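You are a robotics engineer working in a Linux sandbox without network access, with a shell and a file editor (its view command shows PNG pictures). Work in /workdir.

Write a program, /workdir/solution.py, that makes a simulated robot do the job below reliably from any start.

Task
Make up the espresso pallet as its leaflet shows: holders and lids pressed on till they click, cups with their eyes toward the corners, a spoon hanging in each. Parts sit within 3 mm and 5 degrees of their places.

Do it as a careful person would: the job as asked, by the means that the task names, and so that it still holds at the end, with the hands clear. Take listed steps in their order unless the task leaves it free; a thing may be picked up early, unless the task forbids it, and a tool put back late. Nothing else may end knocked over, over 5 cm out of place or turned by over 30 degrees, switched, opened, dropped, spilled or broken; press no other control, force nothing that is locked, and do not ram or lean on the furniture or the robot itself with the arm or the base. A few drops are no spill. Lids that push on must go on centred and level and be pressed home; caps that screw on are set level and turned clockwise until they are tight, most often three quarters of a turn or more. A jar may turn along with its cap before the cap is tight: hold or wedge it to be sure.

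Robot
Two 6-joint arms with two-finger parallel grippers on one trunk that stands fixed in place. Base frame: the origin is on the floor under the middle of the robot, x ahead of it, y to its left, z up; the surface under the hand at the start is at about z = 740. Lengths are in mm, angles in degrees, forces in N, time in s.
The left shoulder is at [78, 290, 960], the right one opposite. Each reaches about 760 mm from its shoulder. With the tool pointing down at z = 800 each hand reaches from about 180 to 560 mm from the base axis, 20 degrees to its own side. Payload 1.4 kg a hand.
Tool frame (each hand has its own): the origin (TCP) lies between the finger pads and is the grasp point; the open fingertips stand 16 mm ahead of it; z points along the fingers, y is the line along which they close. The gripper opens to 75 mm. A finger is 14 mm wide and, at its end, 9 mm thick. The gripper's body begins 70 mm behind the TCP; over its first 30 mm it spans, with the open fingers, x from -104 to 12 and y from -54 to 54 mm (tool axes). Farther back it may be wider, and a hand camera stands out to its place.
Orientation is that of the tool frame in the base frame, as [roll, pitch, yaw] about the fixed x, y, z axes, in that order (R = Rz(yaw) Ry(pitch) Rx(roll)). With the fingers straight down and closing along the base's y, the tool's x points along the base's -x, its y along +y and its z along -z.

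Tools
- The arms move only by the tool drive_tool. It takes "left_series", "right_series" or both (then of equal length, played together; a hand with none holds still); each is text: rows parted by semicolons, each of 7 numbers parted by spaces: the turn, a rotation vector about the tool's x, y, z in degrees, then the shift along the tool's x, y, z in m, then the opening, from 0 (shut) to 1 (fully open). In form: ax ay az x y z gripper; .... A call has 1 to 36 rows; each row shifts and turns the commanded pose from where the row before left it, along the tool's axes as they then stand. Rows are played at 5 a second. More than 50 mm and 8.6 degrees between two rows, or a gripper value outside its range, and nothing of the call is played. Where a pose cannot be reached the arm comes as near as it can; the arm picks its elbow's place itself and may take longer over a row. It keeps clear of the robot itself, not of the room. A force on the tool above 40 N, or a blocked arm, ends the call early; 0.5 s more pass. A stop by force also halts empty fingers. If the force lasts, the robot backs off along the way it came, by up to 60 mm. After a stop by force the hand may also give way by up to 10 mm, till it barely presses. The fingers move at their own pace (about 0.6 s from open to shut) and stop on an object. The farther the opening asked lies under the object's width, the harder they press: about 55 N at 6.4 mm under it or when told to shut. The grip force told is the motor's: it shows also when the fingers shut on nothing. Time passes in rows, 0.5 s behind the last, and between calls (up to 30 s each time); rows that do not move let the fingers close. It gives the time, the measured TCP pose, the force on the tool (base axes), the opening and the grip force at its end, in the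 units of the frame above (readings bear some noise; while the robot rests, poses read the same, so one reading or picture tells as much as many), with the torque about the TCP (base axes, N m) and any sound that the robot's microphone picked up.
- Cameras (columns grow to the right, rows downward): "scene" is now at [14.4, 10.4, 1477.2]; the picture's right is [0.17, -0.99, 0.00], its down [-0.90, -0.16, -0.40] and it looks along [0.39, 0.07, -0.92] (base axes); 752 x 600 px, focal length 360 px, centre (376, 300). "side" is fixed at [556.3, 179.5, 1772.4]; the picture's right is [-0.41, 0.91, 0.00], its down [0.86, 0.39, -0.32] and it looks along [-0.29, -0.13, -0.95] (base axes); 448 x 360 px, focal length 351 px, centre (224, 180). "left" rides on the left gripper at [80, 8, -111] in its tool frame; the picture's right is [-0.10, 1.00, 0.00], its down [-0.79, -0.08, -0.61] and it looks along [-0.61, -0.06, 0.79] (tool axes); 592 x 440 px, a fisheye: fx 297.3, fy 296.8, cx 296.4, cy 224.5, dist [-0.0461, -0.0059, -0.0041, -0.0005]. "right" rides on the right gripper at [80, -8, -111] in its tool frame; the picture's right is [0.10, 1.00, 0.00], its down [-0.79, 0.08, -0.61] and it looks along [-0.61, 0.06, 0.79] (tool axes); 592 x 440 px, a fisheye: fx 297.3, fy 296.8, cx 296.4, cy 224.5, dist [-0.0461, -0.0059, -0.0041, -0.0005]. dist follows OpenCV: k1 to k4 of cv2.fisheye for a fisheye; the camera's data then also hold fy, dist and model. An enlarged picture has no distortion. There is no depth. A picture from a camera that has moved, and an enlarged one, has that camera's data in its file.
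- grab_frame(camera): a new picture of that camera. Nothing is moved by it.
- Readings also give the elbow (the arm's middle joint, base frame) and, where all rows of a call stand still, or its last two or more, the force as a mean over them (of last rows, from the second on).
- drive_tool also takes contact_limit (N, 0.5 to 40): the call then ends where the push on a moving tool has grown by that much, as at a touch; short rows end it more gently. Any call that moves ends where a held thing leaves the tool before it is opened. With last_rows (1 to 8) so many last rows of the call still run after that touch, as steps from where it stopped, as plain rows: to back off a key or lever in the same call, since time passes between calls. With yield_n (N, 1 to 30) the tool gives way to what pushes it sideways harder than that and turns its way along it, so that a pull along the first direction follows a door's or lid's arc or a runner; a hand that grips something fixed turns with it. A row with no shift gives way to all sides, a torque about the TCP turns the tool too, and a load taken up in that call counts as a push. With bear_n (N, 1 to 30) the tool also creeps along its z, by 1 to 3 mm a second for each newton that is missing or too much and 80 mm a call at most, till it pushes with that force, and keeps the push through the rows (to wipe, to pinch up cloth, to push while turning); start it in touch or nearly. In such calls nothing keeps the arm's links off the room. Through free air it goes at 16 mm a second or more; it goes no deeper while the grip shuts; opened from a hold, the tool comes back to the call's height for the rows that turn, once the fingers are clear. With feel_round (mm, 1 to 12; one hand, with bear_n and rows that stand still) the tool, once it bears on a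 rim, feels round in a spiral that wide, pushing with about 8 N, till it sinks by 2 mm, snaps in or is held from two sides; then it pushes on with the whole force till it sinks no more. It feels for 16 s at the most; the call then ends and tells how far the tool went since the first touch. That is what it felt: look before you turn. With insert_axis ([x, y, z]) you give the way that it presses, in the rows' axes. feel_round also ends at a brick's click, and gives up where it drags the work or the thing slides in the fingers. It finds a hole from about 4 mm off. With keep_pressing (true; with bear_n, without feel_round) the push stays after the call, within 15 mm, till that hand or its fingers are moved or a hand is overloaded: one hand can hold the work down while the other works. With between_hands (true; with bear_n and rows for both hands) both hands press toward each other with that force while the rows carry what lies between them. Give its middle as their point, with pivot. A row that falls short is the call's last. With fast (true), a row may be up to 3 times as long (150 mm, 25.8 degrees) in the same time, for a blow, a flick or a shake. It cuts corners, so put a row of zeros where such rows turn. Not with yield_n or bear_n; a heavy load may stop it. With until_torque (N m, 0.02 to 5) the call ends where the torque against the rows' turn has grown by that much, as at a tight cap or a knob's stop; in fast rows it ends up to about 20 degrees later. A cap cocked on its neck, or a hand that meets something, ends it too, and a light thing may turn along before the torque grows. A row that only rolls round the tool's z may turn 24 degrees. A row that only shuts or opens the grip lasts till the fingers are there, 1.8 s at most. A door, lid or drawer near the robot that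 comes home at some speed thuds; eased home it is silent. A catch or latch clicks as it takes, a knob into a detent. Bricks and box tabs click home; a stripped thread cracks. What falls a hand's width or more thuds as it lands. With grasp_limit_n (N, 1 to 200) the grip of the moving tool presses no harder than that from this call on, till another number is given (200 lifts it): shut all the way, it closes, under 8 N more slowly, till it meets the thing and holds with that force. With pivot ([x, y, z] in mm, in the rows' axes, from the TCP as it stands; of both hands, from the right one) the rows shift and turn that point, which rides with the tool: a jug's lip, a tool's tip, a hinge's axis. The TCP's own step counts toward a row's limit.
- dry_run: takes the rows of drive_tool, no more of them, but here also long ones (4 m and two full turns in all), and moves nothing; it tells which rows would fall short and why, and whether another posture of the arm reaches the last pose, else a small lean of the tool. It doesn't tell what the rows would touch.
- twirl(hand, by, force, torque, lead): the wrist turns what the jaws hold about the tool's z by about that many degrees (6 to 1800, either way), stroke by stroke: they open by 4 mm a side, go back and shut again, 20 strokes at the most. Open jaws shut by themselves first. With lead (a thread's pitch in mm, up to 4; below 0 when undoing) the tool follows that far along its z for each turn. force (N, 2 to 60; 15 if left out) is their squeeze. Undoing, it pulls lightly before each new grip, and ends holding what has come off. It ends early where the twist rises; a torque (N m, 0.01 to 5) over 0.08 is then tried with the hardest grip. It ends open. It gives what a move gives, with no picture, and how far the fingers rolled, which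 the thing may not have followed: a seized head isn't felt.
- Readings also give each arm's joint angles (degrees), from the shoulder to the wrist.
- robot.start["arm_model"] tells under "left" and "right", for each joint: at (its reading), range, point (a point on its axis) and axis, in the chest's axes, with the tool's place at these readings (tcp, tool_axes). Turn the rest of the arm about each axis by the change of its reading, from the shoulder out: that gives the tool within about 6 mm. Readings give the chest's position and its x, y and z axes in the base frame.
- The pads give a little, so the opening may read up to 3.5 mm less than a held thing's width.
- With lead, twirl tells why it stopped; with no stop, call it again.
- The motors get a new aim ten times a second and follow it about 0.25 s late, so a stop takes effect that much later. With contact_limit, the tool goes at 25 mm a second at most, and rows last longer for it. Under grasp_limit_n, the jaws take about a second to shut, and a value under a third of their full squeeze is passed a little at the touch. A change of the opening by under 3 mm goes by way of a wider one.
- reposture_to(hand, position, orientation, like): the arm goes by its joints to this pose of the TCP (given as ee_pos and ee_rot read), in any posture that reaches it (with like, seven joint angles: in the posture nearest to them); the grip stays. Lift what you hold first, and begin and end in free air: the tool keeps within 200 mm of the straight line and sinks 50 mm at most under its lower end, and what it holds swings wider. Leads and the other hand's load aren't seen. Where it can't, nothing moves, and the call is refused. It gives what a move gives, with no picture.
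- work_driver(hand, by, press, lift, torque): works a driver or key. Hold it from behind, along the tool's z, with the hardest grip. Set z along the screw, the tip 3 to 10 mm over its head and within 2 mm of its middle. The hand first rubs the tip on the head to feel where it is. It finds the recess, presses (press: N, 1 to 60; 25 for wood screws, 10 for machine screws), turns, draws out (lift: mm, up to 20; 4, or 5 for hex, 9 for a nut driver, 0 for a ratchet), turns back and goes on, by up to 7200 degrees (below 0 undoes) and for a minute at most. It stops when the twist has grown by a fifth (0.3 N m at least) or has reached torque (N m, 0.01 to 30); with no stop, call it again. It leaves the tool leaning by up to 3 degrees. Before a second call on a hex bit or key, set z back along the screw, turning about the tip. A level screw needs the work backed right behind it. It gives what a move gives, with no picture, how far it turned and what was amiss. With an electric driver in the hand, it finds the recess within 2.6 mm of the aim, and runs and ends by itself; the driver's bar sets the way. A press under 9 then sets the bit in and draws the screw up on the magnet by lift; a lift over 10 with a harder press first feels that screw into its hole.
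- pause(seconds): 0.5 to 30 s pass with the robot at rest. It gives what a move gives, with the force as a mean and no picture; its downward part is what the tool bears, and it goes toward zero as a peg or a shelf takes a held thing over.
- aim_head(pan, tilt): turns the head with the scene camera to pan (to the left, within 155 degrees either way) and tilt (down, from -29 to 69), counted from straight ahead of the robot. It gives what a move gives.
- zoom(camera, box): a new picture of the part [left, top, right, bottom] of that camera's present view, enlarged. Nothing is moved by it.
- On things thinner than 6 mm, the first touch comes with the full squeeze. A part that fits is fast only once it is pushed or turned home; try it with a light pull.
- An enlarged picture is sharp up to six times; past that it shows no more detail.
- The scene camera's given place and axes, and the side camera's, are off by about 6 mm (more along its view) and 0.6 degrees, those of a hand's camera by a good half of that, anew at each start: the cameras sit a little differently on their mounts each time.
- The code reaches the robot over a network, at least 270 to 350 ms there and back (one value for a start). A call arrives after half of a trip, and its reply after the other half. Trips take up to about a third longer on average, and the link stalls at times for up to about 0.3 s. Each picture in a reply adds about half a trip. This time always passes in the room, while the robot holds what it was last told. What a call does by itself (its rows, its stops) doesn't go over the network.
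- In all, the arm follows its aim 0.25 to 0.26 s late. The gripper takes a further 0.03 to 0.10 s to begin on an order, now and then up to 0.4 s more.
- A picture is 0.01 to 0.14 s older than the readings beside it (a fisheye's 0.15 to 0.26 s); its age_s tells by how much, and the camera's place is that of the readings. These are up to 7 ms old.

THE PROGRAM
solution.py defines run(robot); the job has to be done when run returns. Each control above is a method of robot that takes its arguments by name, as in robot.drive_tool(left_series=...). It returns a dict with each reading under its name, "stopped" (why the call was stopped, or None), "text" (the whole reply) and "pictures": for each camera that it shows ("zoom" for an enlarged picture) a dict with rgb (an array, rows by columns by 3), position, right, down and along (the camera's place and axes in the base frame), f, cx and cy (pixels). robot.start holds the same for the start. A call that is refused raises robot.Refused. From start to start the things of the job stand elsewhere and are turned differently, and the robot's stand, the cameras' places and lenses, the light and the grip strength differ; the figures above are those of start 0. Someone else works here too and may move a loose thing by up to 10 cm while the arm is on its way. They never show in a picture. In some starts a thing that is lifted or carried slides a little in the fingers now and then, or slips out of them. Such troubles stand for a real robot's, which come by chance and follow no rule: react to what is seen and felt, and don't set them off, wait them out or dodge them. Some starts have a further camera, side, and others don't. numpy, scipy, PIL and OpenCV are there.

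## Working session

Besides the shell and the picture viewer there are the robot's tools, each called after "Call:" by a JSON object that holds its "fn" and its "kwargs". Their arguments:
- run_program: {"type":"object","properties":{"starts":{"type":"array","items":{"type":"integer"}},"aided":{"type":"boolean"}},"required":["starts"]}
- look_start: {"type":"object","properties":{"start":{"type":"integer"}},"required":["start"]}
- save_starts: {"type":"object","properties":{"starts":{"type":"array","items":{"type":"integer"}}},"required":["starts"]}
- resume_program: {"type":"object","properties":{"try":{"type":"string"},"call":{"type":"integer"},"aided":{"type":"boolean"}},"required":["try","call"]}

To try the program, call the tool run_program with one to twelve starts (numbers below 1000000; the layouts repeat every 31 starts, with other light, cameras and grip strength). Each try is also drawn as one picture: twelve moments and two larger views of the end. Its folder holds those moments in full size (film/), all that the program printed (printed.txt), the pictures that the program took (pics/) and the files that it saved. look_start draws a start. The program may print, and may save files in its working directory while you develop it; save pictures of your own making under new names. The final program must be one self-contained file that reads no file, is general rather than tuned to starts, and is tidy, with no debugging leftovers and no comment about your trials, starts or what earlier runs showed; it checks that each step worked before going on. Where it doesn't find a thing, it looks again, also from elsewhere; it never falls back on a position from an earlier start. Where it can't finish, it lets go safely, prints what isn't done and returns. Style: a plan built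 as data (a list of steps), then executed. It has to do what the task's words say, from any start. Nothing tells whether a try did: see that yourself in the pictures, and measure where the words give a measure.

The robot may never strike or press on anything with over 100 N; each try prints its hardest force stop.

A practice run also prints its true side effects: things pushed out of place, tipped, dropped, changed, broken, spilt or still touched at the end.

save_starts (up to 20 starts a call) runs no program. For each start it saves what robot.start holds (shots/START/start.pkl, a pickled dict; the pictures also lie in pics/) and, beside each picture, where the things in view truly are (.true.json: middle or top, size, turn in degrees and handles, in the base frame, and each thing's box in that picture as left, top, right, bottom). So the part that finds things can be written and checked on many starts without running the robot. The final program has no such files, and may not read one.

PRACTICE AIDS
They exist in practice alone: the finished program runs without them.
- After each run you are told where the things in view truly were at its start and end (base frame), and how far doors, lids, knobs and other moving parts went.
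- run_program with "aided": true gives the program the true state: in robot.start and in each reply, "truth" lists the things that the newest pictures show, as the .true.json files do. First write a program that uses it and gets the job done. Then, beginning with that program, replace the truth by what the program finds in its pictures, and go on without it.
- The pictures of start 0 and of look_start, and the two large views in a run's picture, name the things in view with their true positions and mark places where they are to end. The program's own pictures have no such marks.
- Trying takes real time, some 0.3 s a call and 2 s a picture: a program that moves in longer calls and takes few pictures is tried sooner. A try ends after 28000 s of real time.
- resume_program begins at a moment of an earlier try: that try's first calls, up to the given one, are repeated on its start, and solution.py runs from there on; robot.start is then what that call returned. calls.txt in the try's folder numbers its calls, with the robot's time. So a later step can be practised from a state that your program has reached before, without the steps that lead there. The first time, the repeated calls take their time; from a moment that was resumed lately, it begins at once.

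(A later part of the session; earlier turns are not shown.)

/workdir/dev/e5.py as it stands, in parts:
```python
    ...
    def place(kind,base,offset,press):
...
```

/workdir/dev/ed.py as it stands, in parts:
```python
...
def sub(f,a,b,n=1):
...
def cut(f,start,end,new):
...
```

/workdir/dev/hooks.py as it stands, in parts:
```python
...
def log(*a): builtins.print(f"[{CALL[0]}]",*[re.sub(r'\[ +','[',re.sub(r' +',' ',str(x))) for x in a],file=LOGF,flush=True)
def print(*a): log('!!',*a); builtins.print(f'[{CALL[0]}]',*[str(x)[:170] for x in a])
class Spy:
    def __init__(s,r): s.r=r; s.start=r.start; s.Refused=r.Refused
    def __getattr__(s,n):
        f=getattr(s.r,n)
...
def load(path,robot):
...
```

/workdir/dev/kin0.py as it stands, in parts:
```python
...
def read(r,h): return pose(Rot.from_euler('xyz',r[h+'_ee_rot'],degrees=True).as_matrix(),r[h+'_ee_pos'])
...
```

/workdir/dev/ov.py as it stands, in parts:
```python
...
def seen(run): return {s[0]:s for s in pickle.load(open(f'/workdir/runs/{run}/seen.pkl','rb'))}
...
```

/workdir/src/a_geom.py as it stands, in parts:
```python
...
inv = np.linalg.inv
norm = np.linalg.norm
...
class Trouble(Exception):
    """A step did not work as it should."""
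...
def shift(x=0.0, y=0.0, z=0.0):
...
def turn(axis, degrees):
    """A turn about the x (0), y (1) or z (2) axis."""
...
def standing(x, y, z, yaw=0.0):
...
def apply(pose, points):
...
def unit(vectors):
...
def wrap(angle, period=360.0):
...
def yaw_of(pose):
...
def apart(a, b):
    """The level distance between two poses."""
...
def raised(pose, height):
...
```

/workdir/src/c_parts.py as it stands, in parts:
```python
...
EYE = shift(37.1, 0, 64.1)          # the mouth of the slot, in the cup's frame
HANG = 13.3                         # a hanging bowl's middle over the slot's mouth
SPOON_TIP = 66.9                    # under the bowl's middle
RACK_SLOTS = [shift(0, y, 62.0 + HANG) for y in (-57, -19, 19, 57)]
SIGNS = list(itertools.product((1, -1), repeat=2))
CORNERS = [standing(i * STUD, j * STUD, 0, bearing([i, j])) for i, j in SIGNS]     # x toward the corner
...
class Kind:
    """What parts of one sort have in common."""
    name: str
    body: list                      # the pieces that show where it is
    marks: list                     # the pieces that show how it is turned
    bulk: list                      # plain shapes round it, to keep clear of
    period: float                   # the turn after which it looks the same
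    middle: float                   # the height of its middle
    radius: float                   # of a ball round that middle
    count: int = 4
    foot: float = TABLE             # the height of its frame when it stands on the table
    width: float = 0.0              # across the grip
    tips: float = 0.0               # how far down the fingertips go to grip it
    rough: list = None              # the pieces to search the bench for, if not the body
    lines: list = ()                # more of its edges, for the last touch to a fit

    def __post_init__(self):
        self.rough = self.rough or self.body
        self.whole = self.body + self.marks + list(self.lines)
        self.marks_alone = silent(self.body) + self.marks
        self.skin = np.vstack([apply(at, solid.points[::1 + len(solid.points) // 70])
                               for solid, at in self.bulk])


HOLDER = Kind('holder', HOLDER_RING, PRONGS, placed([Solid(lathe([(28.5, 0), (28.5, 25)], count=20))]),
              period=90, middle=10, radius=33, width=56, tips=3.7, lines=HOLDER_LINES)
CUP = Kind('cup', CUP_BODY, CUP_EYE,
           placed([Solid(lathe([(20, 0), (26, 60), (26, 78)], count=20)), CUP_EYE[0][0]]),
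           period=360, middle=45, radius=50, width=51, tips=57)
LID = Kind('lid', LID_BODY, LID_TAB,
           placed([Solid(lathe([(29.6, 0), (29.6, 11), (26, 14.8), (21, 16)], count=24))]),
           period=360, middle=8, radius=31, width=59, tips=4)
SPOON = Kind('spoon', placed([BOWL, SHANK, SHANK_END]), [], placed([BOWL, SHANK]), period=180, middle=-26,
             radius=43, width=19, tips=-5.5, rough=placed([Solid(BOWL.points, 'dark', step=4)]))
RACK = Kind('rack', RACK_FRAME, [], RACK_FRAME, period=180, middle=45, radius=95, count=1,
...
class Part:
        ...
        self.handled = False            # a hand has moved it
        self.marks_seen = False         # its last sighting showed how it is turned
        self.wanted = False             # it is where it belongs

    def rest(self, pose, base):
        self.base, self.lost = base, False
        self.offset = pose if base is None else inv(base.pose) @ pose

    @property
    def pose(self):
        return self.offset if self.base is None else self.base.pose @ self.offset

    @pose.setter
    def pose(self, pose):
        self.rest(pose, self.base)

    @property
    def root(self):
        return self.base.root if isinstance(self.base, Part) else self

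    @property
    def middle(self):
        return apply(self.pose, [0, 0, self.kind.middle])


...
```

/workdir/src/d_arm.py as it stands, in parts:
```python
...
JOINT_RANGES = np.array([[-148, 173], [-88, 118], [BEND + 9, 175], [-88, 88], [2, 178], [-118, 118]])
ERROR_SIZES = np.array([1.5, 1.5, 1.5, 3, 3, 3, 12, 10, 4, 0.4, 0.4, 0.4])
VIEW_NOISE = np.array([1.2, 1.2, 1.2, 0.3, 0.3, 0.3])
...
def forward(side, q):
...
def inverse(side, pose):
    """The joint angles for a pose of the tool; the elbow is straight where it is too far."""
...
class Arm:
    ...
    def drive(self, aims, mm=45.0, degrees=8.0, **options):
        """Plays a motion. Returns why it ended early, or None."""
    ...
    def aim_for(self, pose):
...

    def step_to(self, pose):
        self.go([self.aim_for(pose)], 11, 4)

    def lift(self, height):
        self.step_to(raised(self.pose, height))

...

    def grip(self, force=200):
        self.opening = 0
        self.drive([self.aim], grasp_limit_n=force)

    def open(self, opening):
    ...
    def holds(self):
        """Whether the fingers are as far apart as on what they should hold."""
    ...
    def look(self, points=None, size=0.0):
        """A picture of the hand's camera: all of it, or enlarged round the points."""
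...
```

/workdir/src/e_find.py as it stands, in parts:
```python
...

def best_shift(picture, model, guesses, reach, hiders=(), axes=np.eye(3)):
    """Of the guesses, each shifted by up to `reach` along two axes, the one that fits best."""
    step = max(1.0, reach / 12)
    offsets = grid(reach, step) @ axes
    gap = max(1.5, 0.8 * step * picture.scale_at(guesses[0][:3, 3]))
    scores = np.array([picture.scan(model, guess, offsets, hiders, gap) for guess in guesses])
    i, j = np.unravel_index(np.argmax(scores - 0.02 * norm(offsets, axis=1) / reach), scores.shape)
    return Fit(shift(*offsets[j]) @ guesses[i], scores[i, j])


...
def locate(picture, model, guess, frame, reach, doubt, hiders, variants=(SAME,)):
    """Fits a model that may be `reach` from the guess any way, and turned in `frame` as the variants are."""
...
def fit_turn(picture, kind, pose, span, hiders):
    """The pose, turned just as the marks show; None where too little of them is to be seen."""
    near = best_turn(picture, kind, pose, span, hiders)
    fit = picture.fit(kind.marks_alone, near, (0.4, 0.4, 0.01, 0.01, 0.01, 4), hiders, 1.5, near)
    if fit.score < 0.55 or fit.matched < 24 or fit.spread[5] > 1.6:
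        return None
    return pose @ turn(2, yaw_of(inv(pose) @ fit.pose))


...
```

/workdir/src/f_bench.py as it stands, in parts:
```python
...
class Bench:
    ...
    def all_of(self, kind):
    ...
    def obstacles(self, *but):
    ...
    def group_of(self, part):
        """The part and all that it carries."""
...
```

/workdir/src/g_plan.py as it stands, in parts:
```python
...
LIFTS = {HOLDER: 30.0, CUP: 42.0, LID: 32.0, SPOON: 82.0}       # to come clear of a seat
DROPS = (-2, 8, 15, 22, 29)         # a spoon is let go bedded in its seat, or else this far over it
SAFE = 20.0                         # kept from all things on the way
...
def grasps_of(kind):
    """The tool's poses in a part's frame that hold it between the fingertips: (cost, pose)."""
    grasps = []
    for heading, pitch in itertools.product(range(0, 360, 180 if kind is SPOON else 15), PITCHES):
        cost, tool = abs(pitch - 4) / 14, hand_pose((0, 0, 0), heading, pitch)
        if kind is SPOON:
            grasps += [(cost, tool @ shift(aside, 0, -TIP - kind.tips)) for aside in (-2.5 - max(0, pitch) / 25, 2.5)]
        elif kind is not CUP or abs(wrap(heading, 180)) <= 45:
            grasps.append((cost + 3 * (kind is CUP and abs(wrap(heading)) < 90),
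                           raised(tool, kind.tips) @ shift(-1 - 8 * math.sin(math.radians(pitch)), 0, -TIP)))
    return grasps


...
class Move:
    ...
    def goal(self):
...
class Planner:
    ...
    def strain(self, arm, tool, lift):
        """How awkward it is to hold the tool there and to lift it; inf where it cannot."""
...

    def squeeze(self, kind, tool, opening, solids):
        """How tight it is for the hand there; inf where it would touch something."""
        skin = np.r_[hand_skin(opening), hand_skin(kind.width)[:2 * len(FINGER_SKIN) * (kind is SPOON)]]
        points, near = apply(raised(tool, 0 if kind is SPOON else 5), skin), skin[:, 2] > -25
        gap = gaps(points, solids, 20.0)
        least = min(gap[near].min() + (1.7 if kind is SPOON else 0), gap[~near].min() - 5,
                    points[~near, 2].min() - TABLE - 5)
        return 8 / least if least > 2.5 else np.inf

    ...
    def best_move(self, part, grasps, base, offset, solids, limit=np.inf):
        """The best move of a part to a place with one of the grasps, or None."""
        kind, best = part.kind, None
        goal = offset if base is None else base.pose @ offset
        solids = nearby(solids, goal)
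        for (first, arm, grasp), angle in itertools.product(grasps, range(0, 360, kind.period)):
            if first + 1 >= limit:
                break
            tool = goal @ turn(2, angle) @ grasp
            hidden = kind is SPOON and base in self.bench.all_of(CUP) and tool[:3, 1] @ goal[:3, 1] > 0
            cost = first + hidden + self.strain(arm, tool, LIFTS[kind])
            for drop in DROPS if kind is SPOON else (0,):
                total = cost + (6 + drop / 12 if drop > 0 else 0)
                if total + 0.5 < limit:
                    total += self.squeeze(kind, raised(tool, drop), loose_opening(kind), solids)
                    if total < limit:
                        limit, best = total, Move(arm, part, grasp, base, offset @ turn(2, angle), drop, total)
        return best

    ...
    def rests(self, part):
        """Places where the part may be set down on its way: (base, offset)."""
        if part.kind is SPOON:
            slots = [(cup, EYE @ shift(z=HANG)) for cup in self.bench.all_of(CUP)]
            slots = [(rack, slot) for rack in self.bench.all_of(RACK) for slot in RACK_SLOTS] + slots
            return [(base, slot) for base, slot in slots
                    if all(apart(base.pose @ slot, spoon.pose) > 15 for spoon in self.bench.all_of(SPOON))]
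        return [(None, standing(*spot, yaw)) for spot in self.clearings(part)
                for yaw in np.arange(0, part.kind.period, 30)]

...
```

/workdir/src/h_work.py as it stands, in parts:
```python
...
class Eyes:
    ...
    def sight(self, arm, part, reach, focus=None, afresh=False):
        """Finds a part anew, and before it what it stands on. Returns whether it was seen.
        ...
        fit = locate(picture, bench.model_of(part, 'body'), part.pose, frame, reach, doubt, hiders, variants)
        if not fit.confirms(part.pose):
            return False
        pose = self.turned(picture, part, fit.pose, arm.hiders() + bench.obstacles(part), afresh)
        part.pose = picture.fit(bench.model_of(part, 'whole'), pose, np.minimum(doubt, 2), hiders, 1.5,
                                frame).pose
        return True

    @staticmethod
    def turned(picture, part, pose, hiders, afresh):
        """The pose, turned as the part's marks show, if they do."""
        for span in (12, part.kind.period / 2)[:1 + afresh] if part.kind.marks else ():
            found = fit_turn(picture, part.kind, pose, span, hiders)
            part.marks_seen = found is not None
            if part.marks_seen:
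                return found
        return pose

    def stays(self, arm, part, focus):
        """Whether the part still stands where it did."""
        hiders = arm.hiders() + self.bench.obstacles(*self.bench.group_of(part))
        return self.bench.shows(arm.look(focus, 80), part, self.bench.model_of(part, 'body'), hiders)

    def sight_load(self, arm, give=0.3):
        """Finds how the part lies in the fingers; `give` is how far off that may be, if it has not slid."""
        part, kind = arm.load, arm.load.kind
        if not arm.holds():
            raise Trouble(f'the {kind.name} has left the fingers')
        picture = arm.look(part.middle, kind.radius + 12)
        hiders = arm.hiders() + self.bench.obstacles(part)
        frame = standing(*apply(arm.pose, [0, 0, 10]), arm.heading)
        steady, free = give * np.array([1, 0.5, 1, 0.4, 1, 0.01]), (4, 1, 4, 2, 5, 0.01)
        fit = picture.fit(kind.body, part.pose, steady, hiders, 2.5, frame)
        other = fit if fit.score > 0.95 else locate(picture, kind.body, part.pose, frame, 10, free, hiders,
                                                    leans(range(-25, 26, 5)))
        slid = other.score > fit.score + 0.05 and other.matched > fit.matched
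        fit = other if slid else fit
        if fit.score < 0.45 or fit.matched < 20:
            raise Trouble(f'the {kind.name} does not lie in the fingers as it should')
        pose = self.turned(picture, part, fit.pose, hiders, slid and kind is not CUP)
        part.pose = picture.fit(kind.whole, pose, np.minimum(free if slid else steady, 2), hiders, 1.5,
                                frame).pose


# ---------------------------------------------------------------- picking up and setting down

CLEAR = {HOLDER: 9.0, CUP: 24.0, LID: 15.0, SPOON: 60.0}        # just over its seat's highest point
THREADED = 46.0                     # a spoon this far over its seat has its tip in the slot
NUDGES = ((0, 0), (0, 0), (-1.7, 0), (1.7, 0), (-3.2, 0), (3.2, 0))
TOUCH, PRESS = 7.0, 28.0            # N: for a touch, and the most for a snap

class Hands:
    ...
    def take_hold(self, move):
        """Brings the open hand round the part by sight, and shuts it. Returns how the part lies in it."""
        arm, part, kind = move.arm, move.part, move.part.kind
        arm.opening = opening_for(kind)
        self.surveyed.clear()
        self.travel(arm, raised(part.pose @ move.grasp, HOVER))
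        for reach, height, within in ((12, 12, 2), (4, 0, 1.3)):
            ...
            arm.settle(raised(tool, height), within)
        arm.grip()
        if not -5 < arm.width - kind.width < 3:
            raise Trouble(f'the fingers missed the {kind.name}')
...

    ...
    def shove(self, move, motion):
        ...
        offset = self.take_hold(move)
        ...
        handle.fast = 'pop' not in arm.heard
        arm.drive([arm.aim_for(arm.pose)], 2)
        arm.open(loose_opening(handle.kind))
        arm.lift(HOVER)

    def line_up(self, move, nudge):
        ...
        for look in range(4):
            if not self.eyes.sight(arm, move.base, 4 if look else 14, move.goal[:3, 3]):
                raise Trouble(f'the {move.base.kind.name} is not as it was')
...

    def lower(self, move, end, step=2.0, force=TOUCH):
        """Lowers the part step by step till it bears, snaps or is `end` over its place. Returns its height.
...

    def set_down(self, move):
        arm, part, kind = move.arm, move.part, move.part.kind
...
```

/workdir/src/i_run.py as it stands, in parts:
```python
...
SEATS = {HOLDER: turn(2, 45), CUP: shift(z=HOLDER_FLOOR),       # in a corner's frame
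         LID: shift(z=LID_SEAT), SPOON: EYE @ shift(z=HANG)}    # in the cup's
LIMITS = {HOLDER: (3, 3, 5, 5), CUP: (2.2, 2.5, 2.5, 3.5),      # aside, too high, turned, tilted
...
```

View /tmp/m.png

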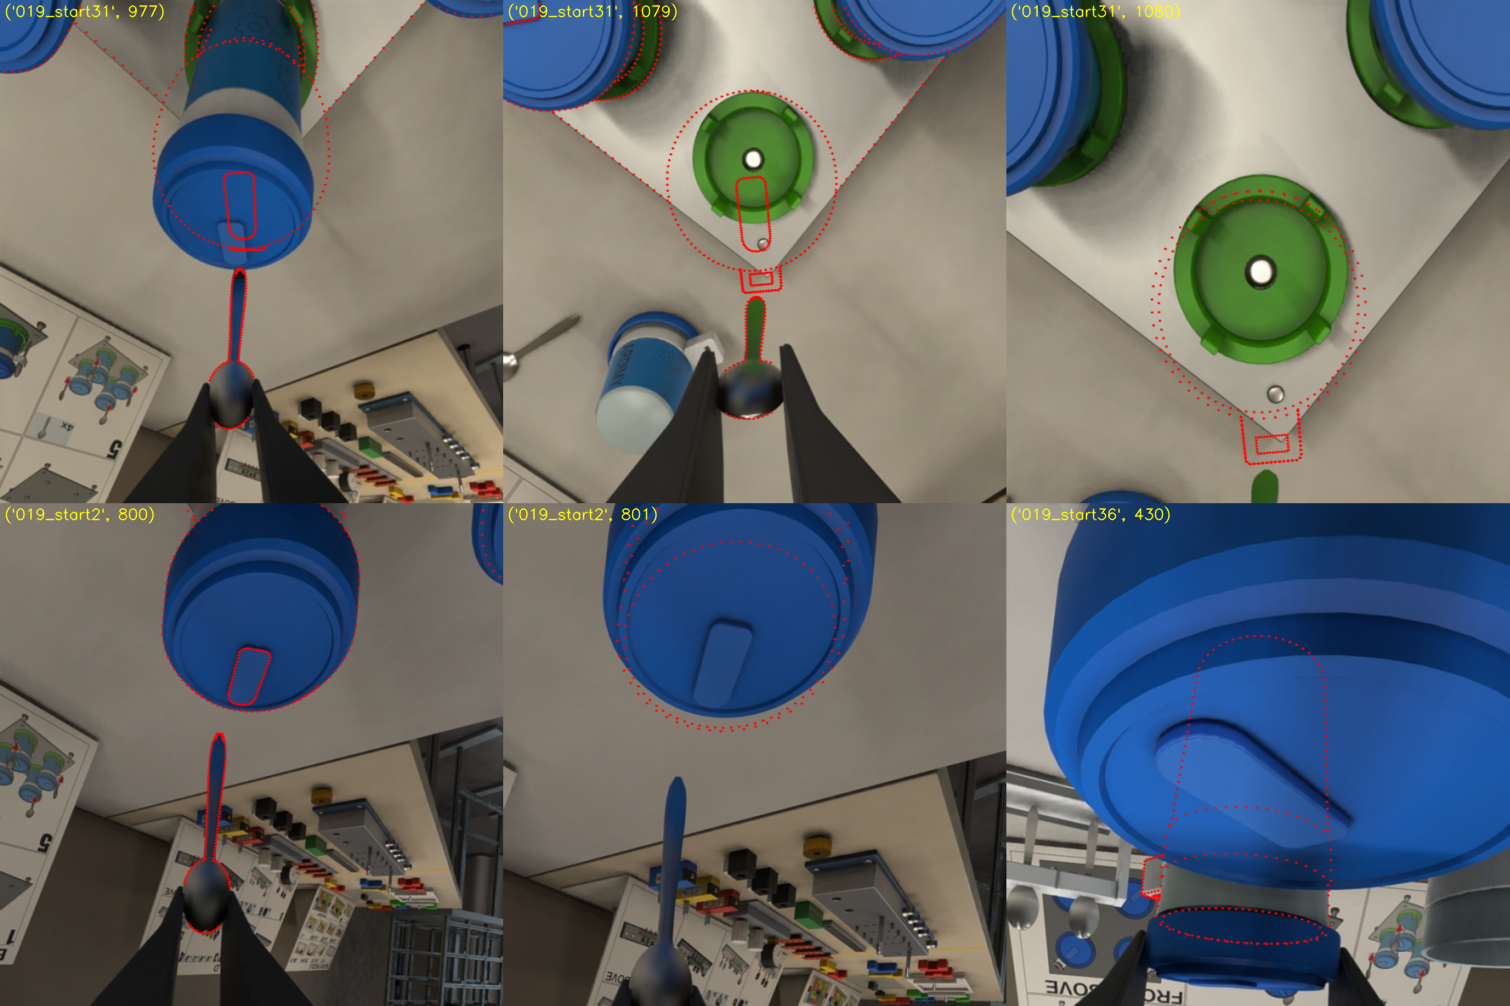

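```bash
cd /workdir; awk -F'[][]' '($2>=132 && $2<=163)' runs/019_start2/log.txt | grep -vE 'refit plate' | cut -c1-160; awk -F'[][]' '($2>=266 && $2<=304)' runs/019_start11/log.txt | grep -vE 'refit plate' | cut -c1-160
```

```text
[132] refit holder True [575.3 -247. 736.3] y-15.5 t0.7 d[1.4 -4. -3.7 -0. ] 0.44/40 0.44/40 0.91/181
[134] refit holder True [577. -245.8 736.1] y-15.5 t0.6 d[1.8 1.2 -0.2 -0. ] 0.87/73 0.37/35 0.89/177
[137] refit holder True [577.4 -243.5 735.6] y-15.5 t0.5 d[0.4 2.3 -0.4 0. ] 0.88/72 0.40/39 0.90/174
[139]  drive {'grasp_limit_n': 200} F [-1.1, 0.2, 2.0] z 750.7 w 55.6  
[141] sight_load holder w55.6 t0.4 d[0.3 0.4 0.1 -0.1 -0. 0.1] 0.29/18 0.29/20 0.52/53 0.84/154
[144] sight_load holder w54.1 t0.4 d[0.2 -0. 0.1 0. 0. -0. ] 0.34/23 0.46/31 0.19/19 0.60/107
[148] sight_load holder w54.1 t0.3 d[-0. -0. 0. 0. 0. -0.] 0.46/31 0.35/23 0.23/23 0.68/121
[152] sight_load holder w54.1 t0.8 d[-0. -0. 0. 0. 0. -0.] 0.42/28 0.36/24 0.27/28 0.66/116
[153] line_up n11 (0, 0) [-0.6 -0. 8.1 0.1 -0.1 -0.1] 
[154]  drive {'contact_limit': 7.0} F [2.5, 2.8, -1.1] z 784.0 w 54.1 row 5 the force on the tool  
[157]  drive  F [-0.9, -1.5, 5.8] z 781.5 w 54.1  ['heard: snap']
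[158] lower [-0.4 0.1 0.5 -0.1 0. -0.1] 
[158] seat holder True n5 
[163] refit holder True [374.8 68.3 767.9] y-13.9 t0.2 d[0.3 0. -0.4 -13. ] 0.89/76 0.68/63 0.90/151
[163] survey >>>> holder [0.3 0. -0.4 -0.2 0.1 -13. ] az-148 fast True truth [([372.0, 68.0, 780.0], -13.0, 0)] [-90.0] 0.90/151
[163] inspect >>>> FAULT the holder at corner 4 is turned by 13.0 degrees 
[163] #### checkpoint 6 the cup at corner 4
[163] choose ==== move left cup [379.1 246.1] h150 p8 -> [374.4 68.3 772. ] H15 base plate drop 0 cost 2.3 t357.8 cpu100 
[268] refit cup True [498.9 389. 740.8] y-16.7 t0.4 d[-3. -0. 0.8 0.5] 0.95/165 0.88/99 0.92/262
[270] refit cup True [502.5 390.4 740.7] y-4.5 t0.6 d[3.6 1.4 -0. 12.2] 0.88/170 1.00/26 0.90/198
[273] settle n2 miss [-0.4 -0.4 -2.4 -0.3 0.3 0.2] 
[274] refit cup True [502.8 390.9 740.8] y-4.5 t0.7 d[0.4 0.5 0.1 -0. ] 0.88/168 0.00/0 0.88/168
[277]  drive {'grasp_limit_n': 200} F [1.0, 0.1, 0.3] z 814.2 w 49.4  
[279] sight_load cup w49.4 t0.8 d[0.2 -0.4 -0.8 0.2 -0.4 -0.1] 0.31/52 0.32/51 0.00/0 0.81/131
[282] sight_load cup w49.4 t0.3 d[-0. 0. 0. -0. -0. 0.] 0.40/64 0.26/40 0.00/0 0.83/133
[286] sight_load cup w49.4 t0.2 d[0. -0. -0. 0. 0. -0.] 0.38/65 0.29/46 0.00/0 0.78/126
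[287] line_up n7 (0, 0) [0.4 0.4 25.1 0.1 -0. 0.1] 
[288]  drive {'contact_limit': 7.0} F [-1.5, 0.9, -2.2] z 865.0 w 49.4 row 3 the force on the tool  
[299] lower [-0.4 0.6 0.9 0.1 -0. 0.1] 
[299] seat cup True n12 
[304] refit cup True [462.5 60.7 772.9] y-54.7 t0.4 d[0.4 1.1 1.2 -12.2] 0.94/136 0.81/103 0.90/243
[304] survey >>>> cup [-0.5 1.1 1.2 0.1 -0.2 -12.2] az-60 fast False truth [([471.0, 48.0, 811.0], -54.0, 0)] [-87.0] 0.90/243
[304] inspect >>>> FAULT the cup at corner 2 is turned by 12.2 degrees 
[304] choose ==== move right cup [462.4 60.7] h135 p31 -> [462. 59.6 772. ] H90 base plate drop 0 cost 4.6 t636.5 cpu144 
```

```bash
cd /workdir; python3 - <<'E'
import re,glob
R=[]
for f in sorted(glob.glob('runs/01[79]*/log.txt')):
    L=open(f).read()
    for m in re.finditer(r'==== (?:move |shove )?\w+ holder \[.*?\] h(-?\d+) p(-?\d+)(?:.*\n)*?.*grasp_limit_n.* w ([\d.]+)',L):
        R.append(((int(m[1])+45)%90-45,int(m[2]),m[3]))
from itertools import groupby
for h,g in groupby(sorted(R),key=lambda r:r[0]): print(h,' '.join(f'p{p}:{w}' for _,p,w in g))
E
```

```text
-45 p8:53.8 p8:53.9 p8:54.0 p8:54.1 p24:54.1
-30 p-16:55.2 p-16:55.6 p24:55.6
-15 p-16:54.0 p-16:54.1 p0:53.9 p8:54.1 p16:54.2
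0 p-24:55.7 p-8:55.4 p8:55.7 p24:55.4 p24:55.9
15 p-8:54.0
30 p24:55.6
```

```bash
cd /workdir; export OMP_NUM_THREADS=1 OPENBLAS_NUM_THREADS=1; rm -rf /tmp/src_v5; cp -r src /tmp/src_v5; cat /tmp/ed.py; python3 - <<'E'
exec(open('/workdir/dev/lib.py').read())
for n in range(12):
    L=pickle.load(open(f'/workdir/mosaic/{n}.pkl','rb'))
    print(n,[(nm,p[:2,3].round().tolist(),round(yaw_of(p))) for nm,p in L if nm in('plate','rack')])
E
cat > /tmp/e1.py <<'E'
exec(open('/tmp/ed.py').read())
sub('d_arm.py',"""ERROR_SIZES =""","""STIFFNESS = np.array([800, 800, 800, 10, 10, 10])           # of the joints, in N m to the radian
ERROR_SIZES =""")
sub('d_arm.py',"""    def step_to(self, pose):""","""    @property
    def lag(self):
        \"\"\"How much farther from its aim the hand is than in free air.\"\"\"
        return norm((self.aim - self.read @ self.trail)[:3, 3])

    def bear(self, pose, force):
        \"\"\"Holds the pose and presses the load straight down: each joint aims past it by what it will give.\"\"\"
        aim = self.aim_for(pose)
        q = inverse(self.side, aim)
        heights = np.array([(forward(self.side, q + d) @ self.load.offset)[2, 3] for d in np.eye(7, 6, -1)])
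        torques = force * (heights[0] - heights[1:]) / 1000 / math.radians(1)
        given = forward(self.side, q + np.degrees(torques / STIFFNESS))
        self.drive([given @ inv(forward(self.side, q)) @ aim] * 2, 8, 2)

    def step_to(self, pose):""")
sub('e_find.py',"""def best_shift(picture, model, guesses, reach, hiders=(), axes=np.eye(3)):
    \"\"\"Of the guesses, each shifted by up to `reach` along two axes, the one that fits best.\"\"\"""",
"""def best_shift(picture, model, guesses, reach, hiders=(), axes=np.eye(3), toll=0.02):
    \"\"\"Of the guesses, each shifted by up to `reach` along two axes, the one that fits best.

    The whole `reach` costs `toll` of the score.
    \"\"\"""")
sub('e_find.py',"""    i, j = np.unravel_index(np.argmax(scores - 0.02 * norm(offsets, axis=1) / reach), scores.shape)""",
"""    scores -= toll * norm(offsets, axis=1) / reach
    i, j = np.unravel_index(np.argmax(scores), scores.shape)""")
sub('e_find.py',"""    if fit.score < 0.55 or fit.matched < 24 or fit.spread[5] > 1.6:
        return None
    return pose @ turn(2, yaw_of(inv(pose) @ fit.pose))""",
"""    change = yaw_of(inv(pose) @ fit.pose)
    if fit.score < 0.55 or fit.matched < (24 if abs(change) < 5 else 36) or fit.spread[5] > 1.6:
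        return None
    return pose @ turn(2, change)""")
cut('h_work.py',"    def sight_load(","# ---------------------------------------------------------------- picking up",'''    def strays(self, arm, part):
        """How far across the view the part has gone from where it was seen."""
        picture = arm.look(part.middle, part.kind.radius + 14)
        hiders = arm.hiders() + self.bench.obstacles(part, part.base)
        view = unit(part.middle - picture.pose[:3, 3])
        fit = locate(picture, part.kind.body, part.pose, shift(*part.middle), 10, (3, 3, 3, 1, 1, 0.01), hiders)
        return norm(np.cross(view, (fit.pose - part.pose)[:3, 3])) if fit.score > 0.5 else np.inf

    def sight_load(self, arm, give=0.3):
        """Finds how the part lies in the fingers; `give` is how far off that may be, if it has not slid."""
        part, kind = arm.load, arm.load.kind
        if not arm.holds():
            raise Trouble(f'the {kind.name} has left the fingers')
        picture = arm.look(part.middle, kind.radius + 12)
        hiders = arm.hiders() + self.bench.obstacles(part)
        frame = standing(*apply(arm.pose, [0, 0, 10]), arm.heading)
        doubt = give * np.array([1, 0.5, 1, 0.4, 1, 0.01])
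        fit = picture.fit(kind.body, part.pose, doubt, hiders, 2.5, frame)
        if fit.score < 0.93:
            other = self.slid(picture, part, frame, hiders)
            if other.score > max(fit.score + 0.07, 0.62) and other.matched > fit.matched:
                fit, doubt = other, (2, 0.7, 2, 2, 2, 0.01)
        if fit.score < (0.25 if kind is SPOON else 0.45) or fit.matched < 20:
            raise Trouble(f'the {kind.name} does not lie in the fingers as it should')
        pose = self.turned(picture, part, fit.pose, hiders, kind is not CUP)
        part.pose = picture.fit(kind.whole, pose, np.minimum(doubt, 2), hiders, 1.5, frame).pose

    @staticmethod
    def slid(picture, part, frame, hiders):
        """The best fit of a held part that has slid along the pads and swung between them."""
        starts = []
        for angle in range(-25, 26, 5):
            swung = frame @ turn(1, angle) @ inv(frame) @ part.pose
            start = best_shift(picture, part.kind.body, [swung], 9, hiders, frame[:3, [0, 2, 1]].T, 0.08)
            starts.append((start.score - abs(angle) / 300, angle, start.pose))
        fits = [(picture.fit(part.kind.body, pose, (2, 0.7, 2, 2, 3, 0.01), hiders, 2.5, frame), angle)
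                for _, angle, pose in sorted(starts, reverse=True)[:4]]
        return max(fits, key=lambda item: item[0].score - abs(item[1]) / 300)[0]


''')
cut('h_work.py',"    def lower(","    def set_down(",'''    def lower(self, move, end, step=2.0):
        """Lowers the part step by step till it bears, snaps or is `end` over its place. Returns its height.

        Only the upward force counts, as that along a stretched arm is mostly the joints' friction.
        A soft wrist gives way before the force shows, so a hand that lags bears too.
        """
        arm, part = move.arm, move.part
        for _ in range(30):
            height = part.pose[2, 3] - move.goal[2, 3]
            if not arm.holds():
                raise Trouble(f'the {part.kind.name} has left the fingers')
            if 'snap' in arm.heard or height < end + 0.7 or arm.push > TOUCH or arm.lag > 5:
                break
            arm.drive([shift(*move.goal[:3, 2] * -min(step, height - end)) @ arm.aim], 4)
        if arm.push > TOUCH / 2 or arm.lag > 5:
            arm.relax()
        return height

    def touch_down(self, move, depth):
        """Goes down in one run, to `depth` under the part's place at the most, till something is felt."""
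        arm = move.arm
        arm.drive([raised(arm.aim, move.goal[2, 3] - depth - move.part.pose[2, 3])], 3, contact_limit=TOUCH)

    @staticmethod
    def press(move):
        """Presses the part home, harder and harder till it snaps."""
        arm, tool = move.arm, move.goal @ inv(move.part.offset)
        for force in PRESSES:
            if 'snap' in arm.heard or 'pop' in arm.heard or apart(arm.pose, tool) > 4.5:
                break
            arm.bear(raised(tool, arm.pose[2, 3] - tool[2, 3]), force)
        arm.relax()

    def thread(self, move):
        """Feels a spoon's tip into its slot, looks whether it went in, and lowers it on.

        A tip that misses the slot tips the light cup long before a force shows, so the lid is watched.
        """
        arm, part, base = move.arm, move.part, move.base
        lids = [other for other in self.bench.group_of(base) if other.kind is LID]
        for depth in (0.8, 2.5, 4.5, 7.5):
            end = SPOON_TIP - HANG - depth
            if self.lower(move, end, 1.7) > end + 2.5 or any(self.eyes.strays(arm, lid) > 3 for lid in lids):
                return False
        held = part.offset
        self.eyes.sight(arm, base, 4, move.goal[:3, 3])
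        self.eyes.sight_load(arm)
        x, y, _ = apply(inv(move.goal) @ part.pose, [0, 0, -SPOON_TIP])
        if abs(x) > 5 or abs(y) > 5.5:
            return False
        part.offset = held
        if self.lower(move, move.drop + 5, 13) > move.drop + 12:
            return False
        arm.step_to(shift(*base.pose[:3, 0] * TO_WALL) @ move.goal @ shift(z=move.drop) @ inv(held))
        return True

    def seat(self, move):
        """Takes the part down into its place. Returns whether it went home."""
        arm, kind = move.arm, move.part.kind
        arm.heard = ''
        if kind is SPOON:
            return self.thread(move)
        self.touch_down(move, 0 if kind is CUP else 1)
        if kind is CUP:
            return self.lower(move, 1) < 5
        if self.lower(move, 0) < 6:
            self.press(move)
        return 'snap' in arm.heard

''')
sub('h_work.py',"""TOUCH, PRESS = 7.0, 28.0            # N: for a touch, and the most for a snap""",
"""TOUCH = 7.0                         # N
PRESSES = (7, 11, 15, 19, 23, 27)
TO_WALL = 2.3                       # from a slot's middle, for the spoon to lie against its outer wall""")
sub('h_work.py',"""THREADED = 46.0                     # a spoon this far over its seat has its tip in the slot
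""","")
sub('h_work.py',"""        arm.drive([arm.aim_for(arm.pose)], 2)
        arm.open(loose""","""        arm.relax()
        arm.open(loose""")
sub('h_work.py',"""        arm.grip()
""","""        arm.grip(kind.force)
""")
sub('h_work.py',"""            if not self.eyes.sight(arm, move.base, 4 if look else 14, move.goal[:3, 3]):""",
"""            if not self.eyes.sight(arm, move.base, 4 if look else 14, move.goal[:3, 3]) and not look:""")
sub('d_arm.py',"""    def lift(self, height):""","""    def relax(self):
        \"\"\"Stops pushing on what the hand touches.\"\"\"
        self.drive([self.aim_for(self.pose)], 6, 2)

    def lift(self, height):""")
sub('d_arm.py',"def grip(self, force=200):","def grip(self, force):")
sub('c_parts.py',"""    rough: list = None ""","""    force: float = 200.0            # the most that the grip may press with, in N
    rough: list = None """)
sub('c_parts.py',"""radius=43, width=19, tips=-5.5, rough=""","""radius=43, width=19, tips=-6.5, force=12, rough=""")
sub('c_parts.py',"""RACK_SLOTS = [shift(0, y, 62.0 + HANG) for y in (-57, -19, 19, 57)]""","""RACK_SLOTS = [shift(0, y, 62.0 + HANG) for y in (-57, -19, 19, 57)]
HUNG = EYE @ turn(1, -2) @ shift(z=HANG)        # a spoon, as it is let go""")
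sub('g_plan.py',"""DROPS = (-2, 8, 15, 22, 29)         # a spoon is let go bedded in its seat, or else this far over it""",
"""DROPS = (2, 8, 15, 22, 29)          # a spoon is let go this far over its seat""")
sub('g_plan.py',"""        elif kind is not CUP or abs(wrap(heading, 180)) <= 45:""",
"""        elif {CUP: abs(wrap(heading, 180)) <= 45, HOLDER: abs(wrap(heading, 90)) != 30}.get(kind, True):""")
sub('g_plan.py',"""            hidden = kind is SPOON and base in self.bench.all_of(CUP) and tool[:3, 1] @ goal[:3, 1] > 0
            cost = first + hidden + self.strain(arm, tool, LIFTS[kind])
            for drop in DROPS if kind is SPOON else (0,):
                total = cost + (6 + drop / 12 if drop > 0 else 0)""",
"""            cost = first + self.blindness(kind, base, goal, tool) + self.strain(arm, tool, LIFTS[kind])
            for drop in DROPS if kind is SPOON else (0,):
                total = cost + (4 + drop / 8 if drop > DROPS[0] else 0)""")
sub('g_plan.py',"""    def squeeze(self""","""    @staticmethod
    def blindness(kind, base, goal, tool):
        \"\"\"How ill the hand's camera shows a seat from there: at a slant, or from behind the lid.\"\"\"
        pitch = math.degrees(math.asin(-tool[2, 0]))
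        if base is None:
            return 0
        if kind is not SPOON:
            return max(0, pitch - 31) / 3
        if base.kind is CUP and tool[:3, 1] @ goal[:3, 1] > 0:
            return 1 + max(0, pitch) ** 2 / 70 if pitch < 28 else np.inf
        return 0

    def squeeze(self""")
sub('g_plan.py',"slots = [(cup, EYE @ shift(z=HANG)) for cup","slots = [(cup, HUNG) for cup")
sub('i_run.py',"SPOON: EYE @ shift(z=HANG)}    # in the cup's","SPOON: HUNG}                   # in the cup's")
E
python3 /tmp/e1.py
```

```text
import re
def sub(f,a,b,n=1):
    p='/workdir/'+(f if '/' in f else 'src/'+f); s=open(p).read()
    assert s.count(a)>=1, (f,a[:60])
    assert n!=1 or s.count(a)==1,(f,'many',a[:60])
    open(p,'w').write(s.replace(a,b))
def cut(f,start,end,new):
    p='/workdir/'+(f if '/' in f else 'src/'+f); s=open(p).read()
    i=s.index(start); j=s.index(end,i+1) if end else len(s)
    open(p,'w').write(s[:i]+new+s[j:])
0 [('plate', [234.0, 53.0], 5), ('rack', [478.0, -126.0], -11)]
1 [('plate', [422.0, 88.0], -6), ('rack', [519.0, -159.0], 11)]
2 [('plate', [424.0, 109.0], -1), ('rack', [608.0, -87.0], 1)]
3 [('plate', [330.0, 107.0], 0), ('rack', [546.0, -92.0], -4)]
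4 [('plate', [426.0, 170.0], 2), ('rack', [623.0, -49.0], 1)]
5 [('plate', [444.0, -5.0], -45), ('rack', [455.0, -284.0], -62)]
6 [('plate', [393.0, 101.0], -2), ('rack', [560.0, -89.0], -9)]
7 [('plate', [308.0, 112.0], 0), ('rack', [502.0, -97.0], 21)]
8 [('plate', [402.0, 65.0], 1), ('rack', [502.0, -133.0], -6)]
9 [('plate', [308.0, 103.0], -5), ('rack', [495.0, -99.0], -1)]
10 [('plate', [395.0, 56.0], -8), ('rack', [639.0, -122.0], -7)]
11 [('plate', [424.0, 101.0], 3), ('rack', [587.0, -130.0], 11)]
```

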